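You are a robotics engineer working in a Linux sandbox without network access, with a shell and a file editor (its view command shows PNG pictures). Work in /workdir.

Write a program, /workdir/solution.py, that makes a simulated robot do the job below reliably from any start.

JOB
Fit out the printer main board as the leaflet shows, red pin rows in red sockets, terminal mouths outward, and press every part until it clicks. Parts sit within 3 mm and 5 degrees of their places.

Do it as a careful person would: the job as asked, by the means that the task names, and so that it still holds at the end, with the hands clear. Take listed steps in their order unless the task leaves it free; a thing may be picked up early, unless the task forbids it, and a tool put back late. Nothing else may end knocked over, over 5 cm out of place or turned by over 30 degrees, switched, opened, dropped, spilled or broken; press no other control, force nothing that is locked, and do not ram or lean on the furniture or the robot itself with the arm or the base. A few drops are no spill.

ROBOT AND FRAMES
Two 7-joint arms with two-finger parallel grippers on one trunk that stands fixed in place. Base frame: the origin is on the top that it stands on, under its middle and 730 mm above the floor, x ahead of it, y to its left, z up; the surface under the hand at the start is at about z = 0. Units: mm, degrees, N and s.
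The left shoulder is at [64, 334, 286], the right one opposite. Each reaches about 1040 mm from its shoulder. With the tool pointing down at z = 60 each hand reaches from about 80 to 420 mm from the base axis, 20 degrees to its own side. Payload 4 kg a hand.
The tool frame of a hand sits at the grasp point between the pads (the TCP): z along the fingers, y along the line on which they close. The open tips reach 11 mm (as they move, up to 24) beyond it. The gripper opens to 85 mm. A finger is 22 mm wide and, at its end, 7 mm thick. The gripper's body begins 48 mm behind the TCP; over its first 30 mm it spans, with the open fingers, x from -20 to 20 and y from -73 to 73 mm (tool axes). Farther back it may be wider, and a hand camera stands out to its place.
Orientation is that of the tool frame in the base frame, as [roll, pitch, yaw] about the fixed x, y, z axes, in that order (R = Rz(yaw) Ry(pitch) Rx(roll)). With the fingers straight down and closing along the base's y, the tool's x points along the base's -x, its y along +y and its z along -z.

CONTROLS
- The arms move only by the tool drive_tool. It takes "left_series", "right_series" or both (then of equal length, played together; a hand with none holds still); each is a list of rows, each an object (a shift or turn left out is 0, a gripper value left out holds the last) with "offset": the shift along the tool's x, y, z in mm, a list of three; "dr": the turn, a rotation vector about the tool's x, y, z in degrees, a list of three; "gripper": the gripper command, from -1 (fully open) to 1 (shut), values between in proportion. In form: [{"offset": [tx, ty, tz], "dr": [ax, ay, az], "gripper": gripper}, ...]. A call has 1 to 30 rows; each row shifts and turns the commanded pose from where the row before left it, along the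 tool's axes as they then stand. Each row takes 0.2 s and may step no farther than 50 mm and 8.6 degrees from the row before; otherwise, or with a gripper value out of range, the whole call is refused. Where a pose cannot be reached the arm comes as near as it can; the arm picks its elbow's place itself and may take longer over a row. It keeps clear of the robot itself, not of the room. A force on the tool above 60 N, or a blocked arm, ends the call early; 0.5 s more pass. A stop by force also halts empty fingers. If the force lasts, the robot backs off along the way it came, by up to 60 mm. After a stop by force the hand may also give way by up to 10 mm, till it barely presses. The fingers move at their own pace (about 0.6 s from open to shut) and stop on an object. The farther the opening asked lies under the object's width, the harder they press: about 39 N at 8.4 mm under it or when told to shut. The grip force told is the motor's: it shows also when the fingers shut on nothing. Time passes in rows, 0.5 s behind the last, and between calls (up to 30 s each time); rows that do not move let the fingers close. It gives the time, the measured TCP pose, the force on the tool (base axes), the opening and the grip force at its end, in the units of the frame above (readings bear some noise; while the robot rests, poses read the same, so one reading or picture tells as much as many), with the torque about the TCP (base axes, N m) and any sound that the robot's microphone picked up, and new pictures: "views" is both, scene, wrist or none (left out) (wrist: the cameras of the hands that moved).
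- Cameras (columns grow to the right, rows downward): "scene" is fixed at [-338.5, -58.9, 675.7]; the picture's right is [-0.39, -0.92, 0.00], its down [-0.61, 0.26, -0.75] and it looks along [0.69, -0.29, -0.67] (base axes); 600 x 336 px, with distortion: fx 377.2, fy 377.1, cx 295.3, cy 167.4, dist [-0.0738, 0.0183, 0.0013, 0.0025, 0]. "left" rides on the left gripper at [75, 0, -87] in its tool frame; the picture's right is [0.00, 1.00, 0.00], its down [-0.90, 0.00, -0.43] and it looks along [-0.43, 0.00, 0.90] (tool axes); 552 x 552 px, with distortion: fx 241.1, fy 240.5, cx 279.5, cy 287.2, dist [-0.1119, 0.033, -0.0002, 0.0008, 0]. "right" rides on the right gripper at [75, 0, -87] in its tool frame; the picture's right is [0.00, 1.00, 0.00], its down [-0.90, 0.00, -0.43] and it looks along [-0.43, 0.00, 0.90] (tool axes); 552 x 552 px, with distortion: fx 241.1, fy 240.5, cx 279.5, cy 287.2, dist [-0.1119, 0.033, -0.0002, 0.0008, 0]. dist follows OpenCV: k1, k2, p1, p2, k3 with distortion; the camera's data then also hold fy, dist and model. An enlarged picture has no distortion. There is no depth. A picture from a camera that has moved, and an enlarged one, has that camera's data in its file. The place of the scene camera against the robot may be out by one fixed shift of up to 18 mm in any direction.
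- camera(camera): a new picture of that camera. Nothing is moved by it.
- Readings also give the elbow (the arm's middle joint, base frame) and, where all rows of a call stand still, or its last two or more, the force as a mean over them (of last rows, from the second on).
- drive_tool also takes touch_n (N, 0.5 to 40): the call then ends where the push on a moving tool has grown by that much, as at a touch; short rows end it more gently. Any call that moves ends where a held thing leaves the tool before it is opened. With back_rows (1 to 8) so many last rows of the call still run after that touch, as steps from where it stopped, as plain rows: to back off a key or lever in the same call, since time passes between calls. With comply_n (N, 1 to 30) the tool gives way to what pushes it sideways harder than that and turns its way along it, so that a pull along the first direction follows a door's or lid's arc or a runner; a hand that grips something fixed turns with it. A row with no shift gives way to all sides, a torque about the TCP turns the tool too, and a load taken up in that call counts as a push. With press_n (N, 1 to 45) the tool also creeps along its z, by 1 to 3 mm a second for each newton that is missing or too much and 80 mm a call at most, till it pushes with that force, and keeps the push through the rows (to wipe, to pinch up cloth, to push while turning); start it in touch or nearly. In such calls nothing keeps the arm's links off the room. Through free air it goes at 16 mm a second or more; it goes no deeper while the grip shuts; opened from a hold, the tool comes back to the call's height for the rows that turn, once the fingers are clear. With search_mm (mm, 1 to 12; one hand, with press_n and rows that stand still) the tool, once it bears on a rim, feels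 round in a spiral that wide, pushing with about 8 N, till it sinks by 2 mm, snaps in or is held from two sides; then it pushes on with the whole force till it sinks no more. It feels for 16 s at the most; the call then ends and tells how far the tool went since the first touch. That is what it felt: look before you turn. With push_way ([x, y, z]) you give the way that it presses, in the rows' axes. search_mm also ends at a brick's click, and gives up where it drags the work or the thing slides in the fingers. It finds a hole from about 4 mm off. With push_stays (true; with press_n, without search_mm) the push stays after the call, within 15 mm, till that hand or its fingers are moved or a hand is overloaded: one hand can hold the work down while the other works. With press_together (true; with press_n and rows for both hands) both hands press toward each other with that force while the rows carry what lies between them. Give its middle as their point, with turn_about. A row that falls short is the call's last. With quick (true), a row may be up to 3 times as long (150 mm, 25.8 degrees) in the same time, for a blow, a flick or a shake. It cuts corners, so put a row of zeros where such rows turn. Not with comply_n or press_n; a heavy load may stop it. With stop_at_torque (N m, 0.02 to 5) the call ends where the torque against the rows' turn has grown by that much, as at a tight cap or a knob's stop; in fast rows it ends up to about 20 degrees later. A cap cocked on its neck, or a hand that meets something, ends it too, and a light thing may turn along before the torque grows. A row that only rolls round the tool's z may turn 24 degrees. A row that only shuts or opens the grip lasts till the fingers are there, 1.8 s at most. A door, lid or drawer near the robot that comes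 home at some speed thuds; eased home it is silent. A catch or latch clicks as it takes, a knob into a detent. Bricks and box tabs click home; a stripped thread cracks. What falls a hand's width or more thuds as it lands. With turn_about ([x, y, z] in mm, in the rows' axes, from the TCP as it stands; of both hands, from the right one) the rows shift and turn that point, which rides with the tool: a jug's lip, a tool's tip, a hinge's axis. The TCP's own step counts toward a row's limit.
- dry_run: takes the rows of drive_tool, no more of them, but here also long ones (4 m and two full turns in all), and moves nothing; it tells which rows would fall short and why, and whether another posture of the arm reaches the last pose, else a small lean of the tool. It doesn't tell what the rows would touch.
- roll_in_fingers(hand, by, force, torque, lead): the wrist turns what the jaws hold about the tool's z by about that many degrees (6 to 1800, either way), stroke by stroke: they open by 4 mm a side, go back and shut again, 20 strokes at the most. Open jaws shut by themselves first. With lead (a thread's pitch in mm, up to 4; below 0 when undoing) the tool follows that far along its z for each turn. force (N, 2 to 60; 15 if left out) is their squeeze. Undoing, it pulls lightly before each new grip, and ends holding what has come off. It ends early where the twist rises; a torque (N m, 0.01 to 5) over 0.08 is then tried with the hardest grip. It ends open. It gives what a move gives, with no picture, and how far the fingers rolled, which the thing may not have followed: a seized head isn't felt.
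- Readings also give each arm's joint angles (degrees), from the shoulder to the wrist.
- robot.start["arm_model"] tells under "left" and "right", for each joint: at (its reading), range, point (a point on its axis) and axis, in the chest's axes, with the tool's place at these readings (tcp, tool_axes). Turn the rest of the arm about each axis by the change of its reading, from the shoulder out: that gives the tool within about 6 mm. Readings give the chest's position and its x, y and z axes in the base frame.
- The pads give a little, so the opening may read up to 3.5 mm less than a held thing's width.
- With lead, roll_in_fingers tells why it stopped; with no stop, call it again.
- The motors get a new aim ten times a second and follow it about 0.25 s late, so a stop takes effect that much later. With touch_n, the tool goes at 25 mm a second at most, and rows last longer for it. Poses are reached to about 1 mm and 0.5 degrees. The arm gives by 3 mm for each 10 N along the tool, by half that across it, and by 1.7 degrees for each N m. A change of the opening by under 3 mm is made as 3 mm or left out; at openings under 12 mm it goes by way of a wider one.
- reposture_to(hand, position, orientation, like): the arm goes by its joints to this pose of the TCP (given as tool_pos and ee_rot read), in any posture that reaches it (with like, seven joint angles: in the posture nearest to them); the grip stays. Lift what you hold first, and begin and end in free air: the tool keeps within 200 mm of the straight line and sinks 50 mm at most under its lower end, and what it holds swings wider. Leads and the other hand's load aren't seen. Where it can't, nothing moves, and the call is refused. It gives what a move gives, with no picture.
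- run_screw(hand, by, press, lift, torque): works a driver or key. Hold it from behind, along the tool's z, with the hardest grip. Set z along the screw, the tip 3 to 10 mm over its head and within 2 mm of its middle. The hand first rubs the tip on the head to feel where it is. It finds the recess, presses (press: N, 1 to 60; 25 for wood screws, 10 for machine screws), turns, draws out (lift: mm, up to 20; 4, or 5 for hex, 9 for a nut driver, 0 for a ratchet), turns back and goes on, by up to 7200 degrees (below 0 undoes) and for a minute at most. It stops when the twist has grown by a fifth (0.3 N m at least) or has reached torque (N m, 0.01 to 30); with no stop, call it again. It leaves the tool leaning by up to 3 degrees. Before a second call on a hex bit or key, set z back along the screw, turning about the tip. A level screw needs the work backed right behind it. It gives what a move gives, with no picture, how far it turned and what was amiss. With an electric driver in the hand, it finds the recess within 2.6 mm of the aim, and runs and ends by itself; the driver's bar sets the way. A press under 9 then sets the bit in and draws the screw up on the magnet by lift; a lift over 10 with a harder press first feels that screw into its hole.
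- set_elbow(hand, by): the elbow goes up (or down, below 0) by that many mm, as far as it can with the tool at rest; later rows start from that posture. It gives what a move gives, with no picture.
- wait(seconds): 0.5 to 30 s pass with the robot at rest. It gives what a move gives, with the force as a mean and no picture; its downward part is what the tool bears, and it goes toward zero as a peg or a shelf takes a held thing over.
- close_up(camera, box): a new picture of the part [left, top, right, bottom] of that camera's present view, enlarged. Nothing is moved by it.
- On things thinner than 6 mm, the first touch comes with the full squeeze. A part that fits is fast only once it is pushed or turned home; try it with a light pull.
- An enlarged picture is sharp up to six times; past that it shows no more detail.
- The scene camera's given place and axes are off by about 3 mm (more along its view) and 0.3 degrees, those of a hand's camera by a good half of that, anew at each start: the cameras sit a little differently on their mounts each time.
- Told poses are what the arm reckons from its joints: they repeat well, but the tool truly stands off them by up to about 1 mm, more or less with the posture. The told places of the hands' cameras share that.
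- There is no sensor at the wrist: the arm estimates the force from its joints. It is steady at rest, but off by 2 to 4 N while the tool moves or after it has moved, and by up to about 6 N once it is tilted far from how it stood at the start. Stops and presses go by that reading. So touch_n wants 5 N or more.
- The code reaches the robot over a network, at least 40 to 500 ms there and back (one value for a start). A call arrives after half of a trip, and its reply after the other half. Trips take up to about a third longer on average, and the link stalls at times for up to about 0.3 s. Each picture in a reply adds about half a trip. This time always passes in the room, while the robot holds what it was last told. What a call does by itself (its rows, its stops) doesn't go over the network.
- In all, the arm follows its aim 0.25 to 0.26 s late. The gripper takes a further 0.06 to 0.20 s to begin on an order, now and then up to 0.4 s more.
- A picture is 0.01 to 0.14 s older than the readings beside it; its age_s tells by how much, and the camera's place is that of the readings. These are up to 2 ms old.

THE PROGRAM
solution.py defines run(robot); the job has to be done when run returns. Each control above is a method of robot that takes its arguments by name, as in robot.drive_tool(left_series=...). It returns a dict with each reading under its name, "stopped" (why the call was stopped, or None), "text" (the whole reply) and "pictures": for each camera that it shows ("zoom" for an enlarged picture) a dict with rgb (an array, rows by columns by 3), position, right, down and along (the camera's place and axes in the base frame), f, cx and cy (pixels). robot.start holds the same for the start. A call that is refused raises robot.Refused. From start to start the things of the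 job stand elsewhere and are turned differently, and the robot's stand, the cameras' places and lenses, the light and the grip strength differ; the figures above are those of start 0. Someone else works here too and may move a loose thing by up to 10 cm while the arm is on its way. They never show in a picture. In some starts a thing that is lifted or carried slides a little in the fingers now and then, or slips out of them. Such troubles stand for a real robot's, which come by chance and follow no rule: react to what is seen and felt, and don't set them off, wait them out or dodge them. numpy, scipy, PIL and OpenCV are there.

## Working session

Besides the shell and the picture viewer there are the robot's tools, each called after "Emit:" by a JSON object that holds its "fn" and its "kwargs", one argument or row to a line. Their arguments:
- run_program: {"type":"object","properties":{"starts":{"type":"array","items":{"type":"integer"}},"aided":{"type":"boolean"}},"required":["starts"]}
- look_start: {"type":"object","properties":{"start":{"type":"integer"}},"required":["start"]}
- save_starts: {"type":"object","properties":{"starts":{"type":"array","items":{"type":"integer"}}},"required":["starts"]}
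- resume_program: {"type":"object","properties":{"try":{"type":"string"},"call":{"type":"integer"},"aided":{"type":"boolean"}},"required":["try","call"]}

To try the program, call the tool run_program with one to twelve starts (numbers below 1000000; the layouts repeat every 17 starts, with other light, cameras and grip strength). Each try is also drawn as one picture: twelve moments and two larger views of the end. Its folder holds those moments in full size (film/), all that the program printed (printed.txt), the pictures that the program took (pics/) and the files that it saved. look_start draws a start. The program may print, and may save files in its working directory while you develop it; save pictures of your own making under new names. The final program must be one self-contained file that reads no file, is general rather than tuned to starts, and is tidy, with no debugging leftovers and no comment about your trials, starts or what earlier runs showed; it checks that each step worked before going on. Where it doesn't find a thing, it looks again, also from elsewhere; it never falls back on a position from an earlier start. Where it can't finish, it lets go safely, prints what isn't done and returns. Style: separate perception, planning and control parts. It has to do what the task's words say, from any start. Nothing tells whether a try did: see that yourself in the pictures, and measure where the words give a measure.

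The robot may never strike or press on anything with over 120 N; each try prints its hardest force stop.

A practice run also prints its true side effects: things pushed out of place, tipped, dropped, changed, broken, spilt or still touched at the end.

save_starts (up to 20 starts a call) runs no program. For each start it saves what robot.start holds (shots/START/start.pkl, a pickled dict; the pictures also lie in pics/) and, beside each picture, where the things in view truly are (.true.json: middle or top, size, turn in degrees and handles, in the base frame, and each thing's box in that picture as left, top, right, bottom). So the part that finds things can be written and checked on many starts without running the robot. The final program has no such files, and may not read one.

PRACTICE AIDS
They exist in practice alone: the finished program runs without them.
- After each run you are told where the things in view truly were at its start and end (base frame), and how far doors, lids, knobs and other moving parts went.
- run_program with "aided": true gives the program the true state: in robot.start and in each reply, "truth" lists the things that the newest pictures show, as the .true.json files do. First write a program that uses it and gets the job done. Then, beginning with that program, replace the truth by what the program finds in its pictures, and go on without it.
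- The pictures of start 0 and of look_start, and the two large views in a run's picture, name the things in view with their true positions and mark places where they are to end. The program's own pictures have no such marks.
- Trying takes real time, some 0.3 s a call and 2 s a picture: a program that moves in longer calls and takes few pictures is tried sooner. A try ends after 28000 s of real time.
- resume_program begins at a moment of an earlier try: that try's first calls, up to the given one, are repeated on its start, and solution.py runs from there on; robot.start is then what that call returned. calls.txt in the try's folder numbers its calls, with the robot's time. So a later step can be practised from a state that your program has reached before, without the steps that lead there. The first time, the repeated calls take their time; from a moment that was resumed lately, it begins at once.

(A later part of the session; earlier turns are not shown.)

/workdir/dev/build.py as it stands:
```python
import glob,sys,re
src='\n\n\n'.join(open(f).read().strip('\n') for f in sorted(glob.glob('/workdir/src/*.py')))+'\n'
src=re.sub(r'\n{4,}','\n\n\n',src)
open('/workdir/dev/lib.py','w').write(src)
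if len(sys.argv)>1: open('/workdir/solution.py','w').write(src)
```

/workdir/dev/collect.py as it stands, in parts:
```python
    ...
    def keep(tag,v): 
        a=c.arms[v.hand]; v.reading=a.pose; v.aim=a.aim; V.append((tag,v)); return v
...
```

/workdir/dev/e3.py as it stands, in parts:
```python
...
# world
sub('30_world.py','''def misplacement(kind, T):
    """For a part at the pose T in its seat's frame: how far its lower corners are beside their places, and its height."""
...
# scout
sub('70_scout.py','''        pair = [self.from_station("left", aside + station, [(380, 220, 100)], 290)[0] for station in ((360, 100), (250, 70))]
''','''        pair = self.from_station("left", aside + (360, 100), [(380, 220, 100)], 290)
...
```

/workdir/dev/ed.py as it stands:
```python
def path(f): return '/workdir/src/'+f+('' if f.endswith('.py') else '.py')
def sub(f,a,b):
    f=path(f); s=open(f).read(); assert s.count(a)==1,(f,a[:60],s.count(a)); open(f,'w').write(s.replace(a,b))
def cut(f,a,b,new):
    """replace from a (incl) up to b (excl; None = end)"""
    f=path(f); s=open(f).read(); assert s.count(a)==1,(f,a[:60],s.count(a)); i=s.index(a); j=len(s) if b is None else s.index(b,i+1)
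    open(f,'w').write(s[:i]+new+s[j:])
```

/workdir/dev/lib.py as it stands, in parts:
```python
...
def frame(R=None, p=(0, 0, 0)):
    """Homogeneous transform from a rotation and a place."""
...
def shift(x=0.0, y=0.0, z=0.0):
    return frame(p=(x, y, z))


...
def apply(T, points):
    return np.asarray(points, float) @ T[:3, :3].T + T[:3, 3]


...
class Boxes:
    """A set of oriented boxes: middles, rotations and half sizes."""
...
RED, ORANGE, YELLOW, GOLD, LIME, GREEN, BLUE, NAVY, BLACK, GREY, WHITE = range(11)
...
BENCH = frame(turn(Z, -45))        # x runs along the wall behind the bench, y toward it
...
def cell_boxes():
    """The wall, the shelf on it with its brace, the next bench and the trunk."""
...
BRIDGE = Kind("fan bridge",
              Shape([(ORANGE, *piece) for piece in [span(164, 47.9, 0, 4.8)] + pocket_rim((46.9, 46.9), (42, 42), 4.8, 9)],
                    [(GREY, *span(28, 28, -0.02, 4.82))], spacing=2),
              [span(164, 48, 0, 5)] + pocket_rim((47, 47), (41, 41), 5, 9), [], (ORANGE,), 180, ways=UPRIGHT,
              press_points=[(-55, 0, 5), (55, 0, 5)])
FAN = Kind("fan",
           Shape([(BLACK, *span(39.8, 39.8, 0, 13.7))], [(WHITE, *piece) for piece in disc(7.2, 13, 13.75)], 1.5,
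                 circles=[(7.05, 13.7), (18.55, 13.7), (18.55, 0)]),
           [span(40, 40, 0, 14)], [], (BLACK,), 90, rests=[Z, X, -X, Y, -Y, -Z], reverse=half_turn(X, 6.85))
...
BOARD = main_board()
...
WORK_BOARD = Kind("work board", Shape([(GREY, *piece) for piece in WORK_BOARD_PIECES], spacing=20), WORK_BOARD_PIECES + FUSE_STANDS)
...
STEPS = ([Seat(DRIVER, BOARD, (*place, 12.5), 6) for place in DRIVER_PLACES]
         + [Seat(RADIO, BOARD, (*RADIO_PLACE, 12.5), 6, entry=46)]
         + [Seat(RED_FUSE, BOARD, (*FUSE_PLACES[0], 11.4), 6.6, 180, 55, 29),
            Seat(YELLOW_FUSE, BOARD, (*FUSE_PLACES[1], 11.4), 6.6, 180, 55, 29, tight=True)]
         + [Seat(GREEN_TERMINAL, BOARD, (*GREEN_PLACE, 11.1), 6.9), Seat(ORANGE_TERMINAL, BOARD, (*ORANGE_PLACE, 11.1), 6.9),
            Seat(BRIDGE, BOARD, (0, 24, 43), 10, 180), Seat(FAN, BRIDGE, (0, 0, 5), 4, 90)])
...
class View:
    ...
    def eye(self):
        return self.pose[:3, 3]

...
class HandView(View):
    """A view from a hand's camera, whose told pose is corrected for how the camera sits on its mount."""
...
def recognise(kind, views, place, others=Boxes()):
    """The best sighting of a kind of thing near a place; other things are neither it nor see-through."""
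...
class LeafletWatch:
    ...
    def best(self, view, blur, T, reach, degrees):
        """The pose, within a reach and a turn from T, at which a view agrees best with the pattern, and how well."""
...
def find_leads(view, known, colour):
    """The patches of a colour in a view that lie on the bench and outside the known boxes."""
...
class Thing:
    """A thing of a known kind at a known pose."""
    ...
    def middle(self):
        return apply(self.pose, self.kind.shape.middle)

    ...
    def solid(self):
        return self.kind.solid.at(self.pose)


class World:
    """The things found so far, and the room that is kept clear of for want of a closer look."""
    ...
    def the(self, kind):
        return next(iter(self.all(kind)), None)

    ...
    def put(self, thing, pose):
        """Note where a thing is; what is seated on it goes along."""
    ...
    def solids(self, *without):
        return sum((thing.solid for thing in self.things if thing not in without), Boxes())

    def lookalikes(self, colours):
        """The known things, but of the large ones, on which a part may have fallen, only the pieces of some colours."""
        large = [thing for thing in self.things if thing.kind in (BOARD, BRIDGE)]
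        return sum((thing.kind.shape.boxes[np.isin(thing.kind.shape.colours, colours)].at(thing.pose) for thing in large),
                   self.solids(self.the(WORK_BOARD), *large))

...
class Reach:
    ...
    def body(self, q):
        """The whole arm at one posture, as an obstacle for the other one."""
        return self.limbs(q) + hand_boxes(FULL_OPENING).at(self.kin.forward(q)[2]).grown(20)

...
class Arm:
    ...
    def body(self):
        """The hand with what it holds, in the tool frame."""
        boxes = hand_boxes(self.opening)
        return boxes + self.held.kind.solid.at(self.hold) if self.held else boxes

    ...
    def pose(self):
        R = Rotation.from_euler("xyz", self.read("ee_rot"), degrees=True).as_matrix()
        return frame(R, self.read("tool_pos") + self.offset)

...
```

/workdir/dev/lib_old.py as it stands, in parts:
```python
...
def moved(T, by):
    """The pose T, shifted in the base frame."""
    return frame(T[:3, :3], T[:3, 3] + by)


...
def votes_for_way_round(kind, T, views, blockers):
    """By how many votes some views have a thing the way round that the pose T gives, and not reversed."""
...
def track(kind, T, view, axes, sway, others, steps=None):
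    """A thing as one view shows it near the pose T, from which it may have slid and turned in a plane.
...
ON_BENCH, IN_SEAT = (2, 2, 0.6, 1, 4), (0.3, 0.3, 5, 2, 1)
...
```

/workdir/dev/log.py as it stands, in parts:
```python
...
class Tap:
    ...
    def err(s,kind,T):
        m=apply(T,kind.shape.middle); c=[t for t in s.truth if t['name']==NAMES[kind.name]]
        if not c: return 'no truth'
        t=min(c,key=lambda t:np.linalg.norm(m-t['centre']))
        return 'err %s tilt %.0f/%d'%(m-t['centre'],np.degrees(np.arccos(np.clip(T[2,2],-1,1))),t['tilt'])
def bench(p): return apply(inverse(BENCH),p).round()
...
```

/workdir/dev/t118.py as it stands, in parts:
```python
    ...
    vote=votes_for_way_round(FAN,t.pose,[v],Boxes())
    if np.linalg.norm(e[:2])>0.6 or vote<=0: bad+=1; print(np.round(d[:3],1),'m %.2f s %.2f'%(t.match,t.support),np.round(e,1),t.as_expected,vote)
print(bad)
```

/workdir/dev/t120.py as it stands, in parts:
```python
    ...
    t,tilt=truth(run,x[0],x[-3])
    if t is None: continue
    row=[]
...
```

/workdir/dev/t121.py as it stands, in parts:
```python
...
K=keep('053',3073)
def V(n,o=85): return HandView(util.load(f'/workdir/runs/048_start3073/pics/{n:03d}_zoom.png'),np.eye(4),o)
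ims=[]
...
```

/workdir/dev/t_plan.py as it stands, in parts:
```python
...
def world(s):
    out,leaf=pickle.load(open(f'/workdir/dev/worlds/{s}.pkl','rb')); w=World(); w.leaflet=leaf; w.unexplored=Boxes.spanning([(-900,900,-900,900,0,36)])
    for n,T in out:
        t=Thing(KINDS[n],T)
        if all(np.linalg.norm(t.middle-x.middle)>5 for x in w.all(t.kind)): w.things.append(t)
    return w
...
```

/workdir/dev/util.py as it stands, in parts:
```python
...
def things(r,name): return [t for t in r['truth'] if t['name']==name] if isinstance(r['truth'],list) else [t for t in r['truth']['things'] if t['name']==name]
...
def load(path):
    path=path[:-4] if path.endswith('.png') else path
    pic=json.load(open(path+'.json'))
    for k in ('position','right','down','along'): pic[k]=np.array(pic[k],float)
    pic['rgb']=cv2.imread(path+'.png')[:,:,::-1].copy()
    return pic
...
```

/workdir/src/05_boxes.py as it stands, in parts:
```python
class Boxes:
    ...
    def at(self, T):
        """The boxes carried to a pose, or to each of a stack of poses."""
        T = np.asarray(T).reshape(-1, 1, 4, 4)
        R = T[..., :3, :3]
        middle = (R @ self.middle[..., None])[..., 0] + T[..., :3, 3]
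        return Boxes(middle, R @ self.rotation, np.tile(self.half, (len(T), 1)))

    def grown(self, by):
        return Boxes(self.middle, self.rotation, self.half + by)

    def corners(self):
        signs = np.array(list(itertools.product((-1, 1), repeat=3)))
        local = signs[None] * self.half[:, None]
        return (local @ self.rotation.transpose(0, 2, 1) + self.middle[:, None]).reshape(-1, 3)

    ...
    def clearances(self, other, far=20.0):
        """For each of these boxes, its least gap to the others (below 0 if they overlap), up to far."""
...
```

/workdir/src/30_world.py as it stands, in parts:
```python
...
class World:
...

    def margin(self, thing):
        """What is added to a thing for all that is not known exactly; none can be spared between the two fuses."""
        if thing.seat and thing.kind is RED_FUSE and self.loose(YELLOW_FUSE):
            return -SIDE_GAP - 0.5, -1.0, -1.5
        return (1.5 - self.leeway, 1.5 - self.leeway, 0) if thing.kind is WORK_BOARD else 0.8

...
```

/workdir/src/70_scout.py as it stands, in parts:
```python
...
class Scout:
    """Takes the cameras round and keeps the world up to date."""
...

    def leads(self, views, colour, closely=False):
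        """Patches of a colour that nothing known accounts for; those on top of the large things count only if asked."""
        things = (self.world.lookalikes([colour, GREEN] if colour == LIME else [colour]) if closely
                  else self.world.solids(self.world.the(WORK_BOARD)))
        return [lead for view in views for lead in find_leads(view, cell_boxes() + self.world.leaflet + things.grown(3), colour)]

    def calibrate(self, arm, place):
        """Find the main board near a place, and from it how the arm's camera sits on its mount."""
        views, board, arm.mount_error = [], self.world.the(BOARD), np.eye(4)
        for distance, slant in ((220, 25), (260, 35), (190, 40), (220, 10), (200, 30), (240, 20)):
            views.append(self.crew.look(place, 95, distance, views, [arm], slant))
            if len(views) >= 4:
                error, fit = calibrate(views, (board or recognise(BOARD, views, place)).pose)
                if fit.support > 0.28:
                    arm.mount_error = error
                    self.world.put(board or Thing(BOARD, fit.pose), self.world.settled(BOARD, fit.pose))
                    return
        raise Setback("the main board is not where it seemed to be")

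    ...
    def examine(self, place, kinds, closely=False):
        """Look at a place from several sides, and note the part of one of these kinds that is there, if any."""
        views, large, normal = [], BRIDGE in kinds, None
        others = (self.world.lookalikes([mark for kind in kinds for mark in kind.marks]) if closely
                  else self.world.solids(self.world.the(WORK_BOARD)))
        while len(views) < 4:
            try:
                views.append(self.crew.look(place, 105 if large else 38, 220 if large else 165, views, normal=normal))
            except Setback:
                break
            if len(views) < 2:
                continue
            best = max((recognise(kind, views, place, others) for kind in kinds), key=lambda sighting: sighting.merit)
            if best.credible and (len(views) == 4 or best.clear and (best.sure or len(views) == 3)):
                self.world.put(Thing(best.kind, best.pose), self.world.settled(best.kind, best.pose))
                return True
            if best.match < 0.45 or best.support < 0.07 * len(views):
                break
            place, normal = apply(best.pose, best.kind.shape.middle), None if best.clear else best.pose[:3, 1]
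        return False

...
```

View /workdir/dev/o.png

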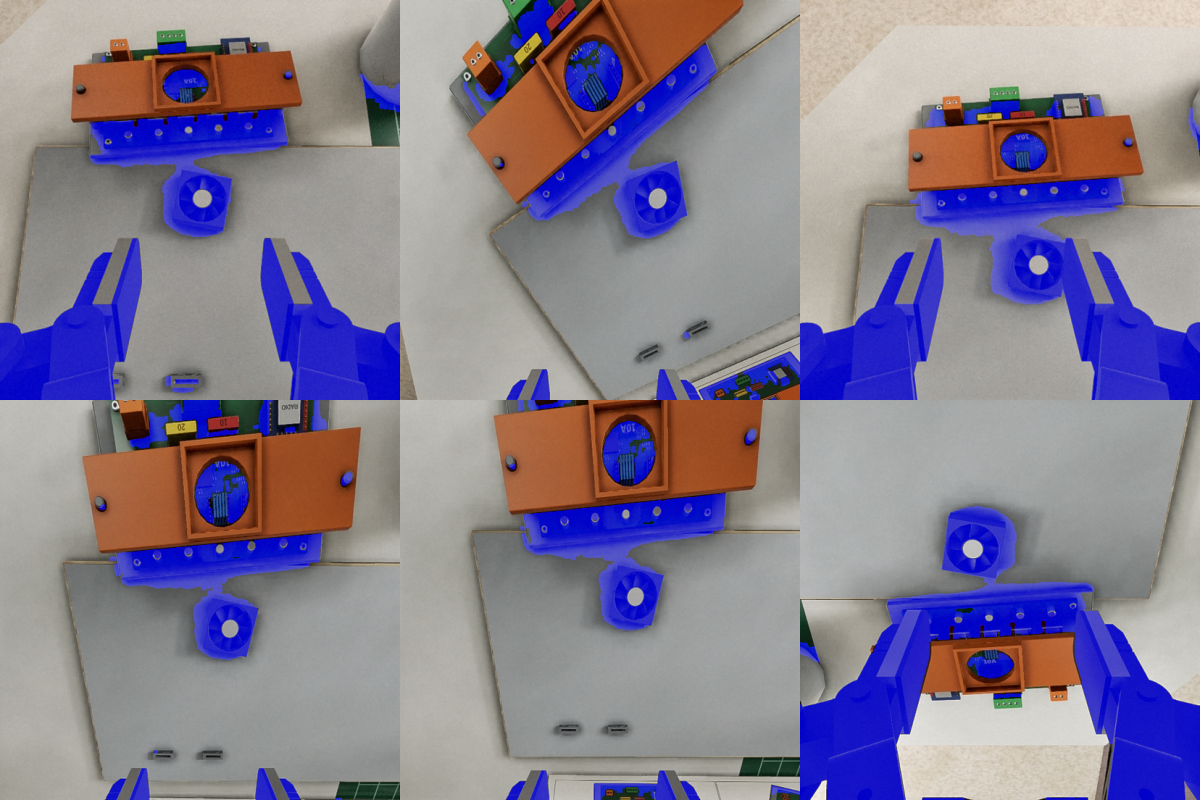

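```bash
cd /workdir/dev; export OMP_NUM_THREADS=1; cat ../src/05_boxes.py | sed -n 1,88p; cat > t122.py <<'E'
from t113 import *
K=keep('053',3073)
x=[x for x in K if x[1]=='rec' and x[2]=='fan'][0]; o=x[5]
TB=frame(o.rotation[0],o.middle[0]-o.rotation[0]@BOARD.solid.middle[0]); print(apply(TB,BOARD.shape.middle))
w=World(); w.put(Thing(WORK_BOARD,BENCH@shift(350,10,0)),BENCH@shift(350,10,0)); w.put(Thing(BOARD,TB),TB)
for seat in STEPS[:-1]:
    t=Thing(seat.kind,TB@seat.poses[0]); t.seat=seat; w.things.append(t)
def V(n,o=50): return HandView(util.load(f'/workdir/runs/048_start3073/pics/{n:03d}_zoom.png'),np.eye(4),o)
others=w.lookalikes([BLACK]); S=w.solids(w.the(WORK_BOARD))
for wide,ns in ((814,(817,822,824,826)),(830,(833,836,838)),(848,(851,856,858)),(870,(873,876)),(880,(883,886))):
    leads=sorted(find_leads(V(wide),cell_boxes()+others.grown(3),BLACK),key=lambda l:-l.strength); print(wide,[(l.place.round(),int(l.area)) for l in leads])
    place=leads[0].place
    for k in range(2,len(ns)+1):
        s=recognise(FAN,[V(n) for n in ns[:k]],place,others); place=apply(s.pose,FAN.shape.middle)
        print('  ',k,'m %.2f s %.2f'%(s.match,s.support),place.round(),'tilt %.0f'%np.degrees(np.arccos(s.pose[2,2])),'overlap %.1f'%FAN.body.at(s.pose).clearances(S).min(),'low %.1f'%FAN.body.at(s.pose).corners()[:,2].min())
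E
python3 t122.py
```

```text
class Boxes:
    """A set of oriented boxes: middles, rotations and half sizes."""

    def __init__(self, middle=(), rotation=(), half=()):
        self.middle = np.asarray(middle, float).reshape(-1, 3)
        self.rotation = np.asarray(rotation, float).reshape(-1, 3, 3)
        self.half = np.asarray(half, float).reshape(-1, 3)

    @classmethod
    def spanning(cls, spans):
        """From rows of (x0, x1, y0, y1, z0, z1)."""
        s = np.sort(np.asarray(spans, float).reshape(-1, 3, 2), axis=2)
        return cls(s.mean(axis=2), np.tile(np.eye(3), (len(s), 1, 1)), (s[:, :, 1] - s[:, :, 0]) / 2)

    @classmethod
    def column(cls, x, y, radius, z0, z1, count=4):
        """Some crossed boxes that cover an upright cylinder."""
        half = [radius, radius * np.sin(np.pi / count / 2), (z1 - z0) / 2]
        return cls([[x, y, (z0 + z1) / 2]] * count, turns(2, np.arange(count) * np.pi / count), [half] * count)

    def __len__(self):
        return len(self.middle)

    def __add__(self, other):
        return Boxes(np.vstack([self.middle, other.middle]), np.vstack([self.rotation, other.rotation]),
                     np.vstack([self.half, other.half]))

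    def __getitem__(self, which):
        return Boxes(self.middle[which], self.rotation[which], self.half[which])

    def at(self, T):
        """The boxes carried to a pose, or to each of a stack of poses."""
        T = np.asarray(T).reshape(-1, 1, 4, 4)
        R = T[..., :3, :3]
        middle = (R @ self.middle[..., None])[..., 0] + T[..., :3, 3]
        return Boxes(middle, R @ self.rotation, np.tile(self.half, (len(T), 1)))

    def grown(self, by):
        return Boxes(self.middle, self.rotation, self.half + by)

    def corners(self):
        signs = np.array(list(itertools.product((-1, 1), repeat=3)))
        local = signs[None] * self.half[:, None]
        return (local @ self.rotation.transpose(0, 2, 1) + self.middle[:, None]).reshape(-1, 3)

    def distances(self, points):
        """Distance of each point to each box (zero inside)."""
        points = np.reshape(points, (-1, 3))
        local = (points[None] - self.middle[:, None]) @ self.rotation
        return np.linalg.norm(np.maximum(np.abs(local) - self.half[:, None], 0), axis=2).T

    def clearances(self, other, far=20.0):
        """For each of these boxes, its least gap to the others (below 0 if they overlap), up to far."""
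        result = np.full(len(self), float(far))
        if not len(other) or not len(self):
            return result
        reach = np.linalg.norm(self.half, axis=1)
        i, j = np.nonzero(other.distances(self.middle) < reach[:, None] + far)
        if not len(i):
            return result
        back = self.rotation[i].transpose(0, 2, 1)
        R = back @ other.rotation[j]
        t = (back @ (other.middle[j] - self.middle[i])[..., None])[..., 0]
        a, b, size = self.half[i], other.half[j], np.abs(R)
        gap = np.maximum((np.abs(t) - a - (size @ b[..., None])[..., 0]).max(axis=1),
                         (np.abs(t[:, None] @ R) - a[:, None] @ size - b[:, None])[:, 0].max(axis=1))
        n, p = [1, 2, 0], [2, 0, 1]
        cross = (np.abs(t[:, p, None] * R[:, n] - t[:, n, None] * R[:, p])
                 - a[:, n, None] * size[:, p] - a[:, p, None] * size[:, n]
                 - b[:, None, n] * size[:, :, p] - b[:, None, p] * size[:, :, n])
        length = np.sqrt(np.maximum(1 - R ** 2, 0))
        cross = np.where(length > 0.02, cross / np.maximum(length, 0.02), -np.inf)
        np.minimum.at(result, i, np.maximum(gap, cross.max(axis=(1, 2))))
        return result

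    def entries(self, origin, directions):
        """Where rays origin + t * direction enter each box: t (inf if they miss), rays by boxes."""
        start = ((origin - self.middle)[:, None] @ self.rotation)
        way = directions[None] @ self.rotation
        with np.errstate(divide="ignore", invalid="ignore"):
            step = 1 / np.where(np.abs(way) < 1e-9, 1e-9, way)
        centre, spread = -start * step, np.abs(step) * self.half[:, None]
        near, far = centre - spread, centre + spread
        near = np.maximum(np.maximum(near[..., 0], near[..., 1]), near[..., 2])
        far = np.minimum(np.minimum(far[..., 0], far[..., 1]), far[..., 2])
        return np.where((near < far) & (near > 0), near, np.inf).T


[ 233.7  -450.54   33.81]
814 [(array([ 277., -398.,   16.]), 6470), (array([ 383., -354.,   16.]), 489), (array([ 115., -328.,   16.]), 577)]
   2 m 0.59 s 0.24 [ 283. -397.   20.] tilt 53 overlap -10.0 low -6.3
   3 m 0.67 s 0.25 [ 280. -398.   20.] tilt 53 overlap -11.2 low -6.3
   4 m 0.52 s 0.23 [ 281. -397.   24.] tilt 53 overlap -9.9 low -2.0
830 [(array([ 271., -398.,   16.]), 7569), (array([ 414., -188.,   16.]), 1017), (array([ 452., -234.,   16.]), 571)]
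   2 m 0.79 s 0.55 [ 276. -417.   23.] tilt 97 overlap -11.9 low -2.3
   3 m 0.79 s 0.48 [ 263. -417.   18.] tilt 83 overlap -21.1 low -10.2
848 [(array([ 282., -399.,   16.]), 7557), (array([ 367., -408.,   16.]), 551)]
   2 m 0.46 s 0.26 [ 283. -396.   34.] tilt 45 overlap -4.0 low 13.6
   3 m 0.63 s 0.18 [ 293. -384.   27.] tilt 91 overlap 12.1 low -0.7
870 [(array([ 275., -402.,   16.]), 7104)]
   2 m 0.88 s 0.79 [ 279. -425.   24.] tilt 79 overlap -16.6 low -4.6
880 [(array([ 274., -402.,   16.]), 7892), (array([ 446., -228.,   16.]), 753)]
   2 m 0.68 s 0.56 [ 283. -420.   47.] tilt 85 overlap -1.8 low 21.9
```

```bash
cd /workdir/dev; export OMP_NUM_THREADS=1; cat > e25.py <<'E'
from ed import *
cut('70_scout.py','    def leads(self, views, colour, closely=False):','    def calibrate(self, arm, place):','''    def leads(self, views, colour, closely=False):
        """Patches of a colour that nothing known accounts for; those on top of the large things count only if asked.

        Shade on a large thing looks black and joins up with a black part beside it, so that is looked for both ways.
        """
        screens = [self.world.lookalikes([colour, GREEN] if colour == LIME else [colour])] if closely else []
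        if colour == BLACK or not closely:
            screens.append(self.world.solids(self.world.the(WORK_BOARD)))
        return [lead for things in screens for view in views
                for lead in find_leads(view, cell_boxes() + self.world.leaflet + things.grown(3), colour)]

''')
sub('70_scout.py','''            if best.credible and (len(views) == 4 or best.clear and (best.sure or len(views) == 3)):
                self.world.put(''','''            if best.credible and (len(views) == 4 or best.clear and (best.sure or len(views) == 3)):
                if not self.world.could_hold(best.kind, best.pose):
                    break
                self.world.put(''')
sub('30_world.py','''    def margin(self, thing):''','''    def could_hold(self, kind, T):
        """Whether a part can be at a pose: it cannot lie deep within a large thing."""
        large = sum((thing.solid for thing in self.things if thing.kind in (BOARD, BRIDGE)), Boxes())
        return kind.body.at(T).clearances(large).min() > -9

    def margin(self, thing):''')
E
python3 e25.py; python3 build.py; cat >> t122.py <<'E'
print('separate')
class C: pass
c=C(); c.world=w; sc=Scout(c); w.leaflet=Boxes()
for wide in (814,830,848,870,880,890):
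    print(wide,[(l.place.round().tolist(),int(l.area)) for l in sorted(sc.leads([V(wide)],BLACK,True),key=lambda l:-l.strength)])
E
python3 t122.py | tail -7; sed -i 's/^    if t is None: continue/    if t is None or x[1]=="track" and len(x[6])<5: continue/' t120.py; (time python3 t120.py track) 2>&1 | tail -32
```

```text
separate
814 [([277.0, -398.0, 16.0], 6470), ([295.0, -375.0, 16.0], 2420), ([383.0, -354.0, 16.0], 489), ([383.0, -354.0, 16.0], 489), ([115.0, -328.0, 16.0], 577), ([115.0, -328.0, 16.0], 577)]
830 [([271.0, -398.0, 16.0], 7569), ([294.0, -382.0, 16.0], 3294), ([414.0, -188.0, 16.0], 1017), ([414.0, -188.0, 16.0], 1017), ([452.0, -234.0, 16.0], 571), ([452.0, -234.0, 16.0], 571)]
848 [([282.0, -399.0, 16.0], 7557), ([296.0, -383.0, 16.0], 3594), ([367.0, -408.0, 16.0], 551), ([367.0, -408.0, 16.0], 551)]
870 [([275.0, -402.0, 16.0], 7104), ([293.0, -381.0, 16.0], 2956)]
880 [([274.0, -402.0, 16.0], 7892), ([293.0, -382.0, 16.0], 3211), ([446.0, -228.0, 16.0], 753), ([446.0, -228.0, 16.0], 753)]
890 [([284.0, -395.0, 16.0], 5135), ([297.0, -373.0, 16.0], 2231)]
021_start9 135 [0.8, 0.56, 1.48, 1.5, 2.0] [0.82, 0.55, 1.5, 1.47, 3.0]
023_start17 523 [0.9, 0.95, 2.42, 3.01, 3.0] [0.91, 0.89, 2.4, 2.81, 4.0]
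023_start19 607 [0.93, 0.72, 1.23, 0.39, 0.0] [0.93, 0.68, 1.25, 0.09, 0.0]
023_start22 588 [0.86, 0.72, 2.34, 0.6, 2.0] [0.87, 0.7, 2.29, 0.52, 3.0]
023_start22 600 [0.9, 0.68, 2.71, 0.46, 2.0] [0.91, 0.66, 2.58, 0.49, 3.0]
023_start28 756 [0.96, 0.98, 2.29, 0.76, 2.0] [0.97, 0.92, 2.28, 0.4, 3.0]
024_start29 589 [0.98, 0.99, 2.44, 0.75, 3.0] [0.99, 0.97, 2.45, 0.58, 3.0]
025_start51 612 [0.94, 0.82, 3.03, 0.27, 3.0] [0.95, 0.89, 3.1, 0.88, 4.0]
025_start51 618 [0.86, 0.72, 2.96, 3.12, 3.0] [0.87, 0.71, 2.86, 2.36, 4.0]
025_start51 626 [0.92, 0.86, 2.27, 3.76, 3.0] [0.93, 0.78, 2.32, 1.17, 4.0]
025_start53 626 [0.93, 0.74, 0.75, 0.0, 0.0] [0.92, 0.69, 0.77, 0.0, 0.0]
025_start55 831 [0.95, 0.79, 0.77, 0.43, 3.0] [0.97, 0.82, 1.86, 3.58, 4.0]
025_start58 886 [0.83, 0.89, 0.94, 176.18, -3.0] [0.83, 0.79, 1.22, 177.57, -4.0]
025_start58 897 [0.79, 0.78, 1.54, 5.73, -3.0] [0.79, 0.71, 1.54, 5.78, -4.0]
025_start58 903 [0.85, 1.0, 1.53, 0.31, -2.0] [0.85, 0.93, 1.53, 0.31, -3.0]
025_start58 909 [0.95, 0.85, 0.54, 0.12, -2.0] [0.96, 0.71, 0.56, 0.11, -2.0]
025_start58 916 [0.83, 0.77, 2.49, 180.0, -2.0] [0.83, 0.68, 2.52, 180.0, -2.0]
025_start58 925 [0.74, 0.6, 3.41, 178.59, -2.0] [0.75, 0.52, 3.3, 178.3, -2.0]
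025_start58 931 [0.74, 0.63, 3.63, 178.63, -2.0] [0.75, 0.51, 3.63, 178.58, -2.0]
025_start58 934 [0.77, 0.72, 2.61, 179.78, -3.0] [0.77, 0.63, 2.62, 179.81, -3.0]
025_start58 957 [0.83, 0.89, 2.84, 179.29, -5.0] [0.83, 0.73, 2.84, 179.32, -5.0]
025_start58 975 [0.83, 0.89, 1.73, 179.23, -5.0] [0.83, 0.73, 1.73, 179.28, -5.0]
181
[[ 0.79  0.65  0.51  0.1  -2.    0.79  0.66  0.51  0.04 -2.  ]
 [ 0.87  0.76  0.81  0.32  2.    0.88  0.75  0.82  0.23  3.  ]
 [ 0.92  0.85  1.17  0.64  3.    0.92  0.83  1.15  0.47  3.  ]
 [ 0.95  0.92  1.6   1.    3.    0.96  0.89  1.61  0.75  3.  ]
 [ 0.98  0.98  2.44  3.76  3.    0.99  0.95  2.45  3.58  4.  ]]

real	0m40.585s
user	0m34.778s
sys	0m6.105s
```

```bash
cd /workdir/dev; export OMP_NUM_THREADS=1; cat > t123.py <<'E'
from t113 import *
import lib_old,copy
x=[x for x in keep('053',3073) if x[1]=='rec' and x[2]=='fan'][0]; t=np.array([292.5,-370,19.]); rng=np.random.default_rng(1)
v811=HandView(util.load('/workdir/runs/048_start3073/pics/811_zoom.png'),np.eye(4),50)
for i in range(12):
    views=[copy.copy(v) for v in x[4]]
    for v in views: v.pose=moved(v.pose,rng.normal(0,0.4,3)*(i>0))
    pl=x[3]+rng.normal(0,3,3)*[1,1,0]*(i>0); row=[]
    for L in (lib_old,lib):
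        s=L.recognise(L.FAN,views,pl,x[5]); row+=['s %.2f e %s up %.2f |'%(s.support,np.round(apply(s.pose,FAN.shape.middle)-t,1),s.pose[2,2])]
    print(*row)
for L in (lib_old,lib):
    s=L.track(L.FAN,x[-3],v811,np.eye(3),ON_BENCH,Boxes()); print(s.match,s.support,apply(s.pose,FAN.shape.middle)-t,L.votes_for_way_round(L.FAN,s.pose,[v811],Boxes()),x[-3][2,2])
E
python3 t123.py
```

```text
s 0.87 e [ 0.  -0.8  0.5] up 1.00 | s 0.83 e [ 0.  -0.8  0.5] up 1.00 |
s 0.63 e [ 0.2 -3.9 -4.1] up 1.00 | s 0.83 e [-0.1 -0.9  0.4] up 1.00 |
s 0.87 e [-0.  -0.5  0.9] up 1.00 | s 0.83 e [-0.  -0.5  0.9] up 1.00 |
s 0.87 e [ 0.2 -0.9  0.2] up 1.00 | s 0.83 e [ 0.2 -0.9  0.2] up 1.00 |
s 0.87 e [-0.  -1.4  0.4] up 1.00 | s 0.83 e [-0.  -1.4  0.4] up 1.00 |
s 0.87 e [ 0.3 -0.5  0.6] up 1.00 | s 0.83 e [ 0.2 -0.5  0.6] up 1.00 |
s 0.87 e [ 0.2 -1.4  0.6] up 1.00 | s 0.83 e [ 0.2 -1.4  0.5] up 1.00 |
s 0.87 e [-0.1 -0.6  0.2] up 1.00 | s 0.83 e [-0.1 -0.6  0.1] up 1.00 |
s 0.87 e [-0.1 -0.8  0. ] up 1.00 | s 0.83 e [-0.1 -0.8  0. ] up 1.00 |
s 0.87 e [ 0.5 -0.9  0.5] up 1.00 | s 0.83 e [ 0.5 -0.9  0.5] up 1.00 |
s 0.63 e [ 0.6 -3.7 -4.3] up 1.00 | s 0.83 e [ 0.2 -0.7  0.1] up 1.00 |
s 0.87 e [ 0.2 -0.8  1.1] up 1.00 | s 0.83 e [ 0.2 -0.8  1.1] up 1.00 |
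0.9754109978675842 0.9519805515486505 [-0.79 -0.76 -3.55] 4 0.999929004095751
0.9858788847923279 0.8899267359286646 [-0.71 -0.48 -3.33] 4 0.999929004095751
```

```bash
cd /workdir/dev; export OMP_NUM_THREADS=1; (time timeout 500 python3 t91.py 14 3 7) 2>&1 | tail -12 | cut -c1-200; python3 build.py x; cp ../solution.py solution_054.py; rm -rf src_bak17; cp -r ../src src_bak17; python3 -m pyflakes ../solution.py 2>&1 | head; diff solution_048.py ../solution.py
```

```text
S 14.0 3 transfers 23 cost 273 swings 159 fails 0 top mean 118 max 138 time 33 worst travel 1.0
S 14.0 7 transfers 21 cost 234 swings 145 fails 0 top mean 114 max 120 time 23 worst travel 1.1

real	0m56.624s
user	0m55.498s
sys	0m1.108s
python3.13: No module named pyflakes
111,114c111,114
<     def column(cls, x, y, radius, z0, z1):
<         """Four crossed boxes that cover an upright cylinder."""
<         half = [radius, radius * np.sin(np.pi / 8), (z1 - z0) / 2]
<         return cls([[x, y, (z0 + z1) / 2]] * 4, turns(2, np.arange(4) * np.pi / 4), [half] * 4)
---
>     def column(cls, x, y, radius, z0, z1, count=4):
>         """Some crossed boxes that cover an upright cylinder."""
>         half = [radius, radius * np.sin(np.pi / count / 2), (z1 - z0) / 2]
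>         return cls([[x, y, (z0 + z1) / 2]] * count, turns(2, np.arange(count) * np.pi / count), [half] * count)
201c201,202
<     A piece is (colour, x0, x1, y0, y1, z0, z1); the edges of vague pieces are not looked for.
---
>     A piece is (colour, x0, x1, y0, y1, z0, z1); the edges of vague pieces are not looked for. Round edges about
>     the z axis, on the top or the underside, are given as circles (radius, z).
204c205
<     def __init__(self, sharp, vague=(), spacing=1.0, skin_points=560):
---
>     def __init__(self, sharp, vague=(), spacing=1.0, skin_points=560, circles=()):
212a214,215
>         for radius, z in circles:
>             self.sample_circle(radius, z, spacing)
241a245,250
>     def sample_circle(self, radius, z, spacing):
>         spokes = turns(2, np.linspace(0, 2 * np.pi, round(2 * np.pi * radius / spacing), endpoint=False))
>         points = radius * spokes[:, :, 0] + z * Z
>         self.edge_points, self.edge_ways = np.vstack([self.edge_points, points]), np.vstack([self.edge_ways, spokes[:, :, 1]])
>         self.edge_probes = np.vstack([self.edge_probes, points + 0.1 * np.sign(z - self.middle[2]) * Z])
> 
323,324c332,333
<     pole = Boxes.spanning([(-24, 24, -24, 24, 0, 660), (-70, 90, -90, 90, 620, 800)])
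<     trunk = (Boxes.column(0, 0, 50, 0, 80) + Boxes.spanning([(-100, 80, -32, 32, 76, 112)])
---
>     pole = Boxes.spanning([(-24, 20, -20, 20, 0, 660), (-70, 90, -90, 90, 620, 800)])
>     trunk = (Boxes.column(0, 0, 49, 0, 44, 8) + Boxes.spanning([(-35, 35, -35, 35, 44, 87), (-130, 72, -26, 26, 87, 108)])
359a369,372
> def disc(radius, z0, z1):
>     return [span(2 * radius * np.cos(angle), 2 * radius * np.sin(angle), z0, z1) for angle in np.radians(range(15, 90, 15))]
> 
> 
416c429,431
< FAN = Kind("fan", Shape([(BLACK, *span(39.8, 39.8, 0, 13.7))], [(WHITE, *span(12, 12, 13, 13.75))], spacing=1.5),
---
> FAN = Kind("fan",
>            Shape([(BLACK, *span(39.8, 39.8, 0, 13.7))], [(WHITE, *piece) for piece in disc(7.2, 13, 13.75)], 1.5,
>                  circles=[(7.05, 13.7), (18.55, 13.7), (18.55, 0)]),
1294a1310,1314
>     def could_hold(self, kind, T):
>         """Whether a part can be at a pose: it cannot lie deep within a large thing."""
>         large = sum((thing.solid for thing in self.things if thing.kind in (BOARD, BRIDGE)), Boxes())
>         return kind.body.at(T).clearances(large).min() > -9
> 
2558,2561c2578,2586
<         """Patches of a colour that nothing known accounts for; those on top of the large things count only if asked."""
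<         things = (self.world.lookalikes([colour, GREEN] if colour == LIME else [colour]) if closely
<                   else self.world.solids(self.world.the(WORK_BOARD)))
<         return [lead for view in views for lead in find_leads(view, cell_boxes() + self.world.leaflet + things.grown(3), colour)]
---
>         """Patches of a colour that nothing known accounts for; those on top of the large things count only if asked.
> 
>         Shade on a large thing looks black and joins up with a black part beside it, so that is looked for both ways.
>         """
>         screens = [self.world.lookalikes([colour, GREEN] if colour == LIME else [colour])] if closely else []
>         if colour == BLACK or not closely:
>             screens.append(self.world.solids(self.world.the(WORK_BOARD)))
>         return [lead for things in screens for view in views
>                 for lead in find_leads(view, cell_boxes() + self.world.leaflet + things.grown(3), colour)]
2603a2629,2630
>                 if not self.world.could_hold(best.kind, best.pose):
>                     break
```

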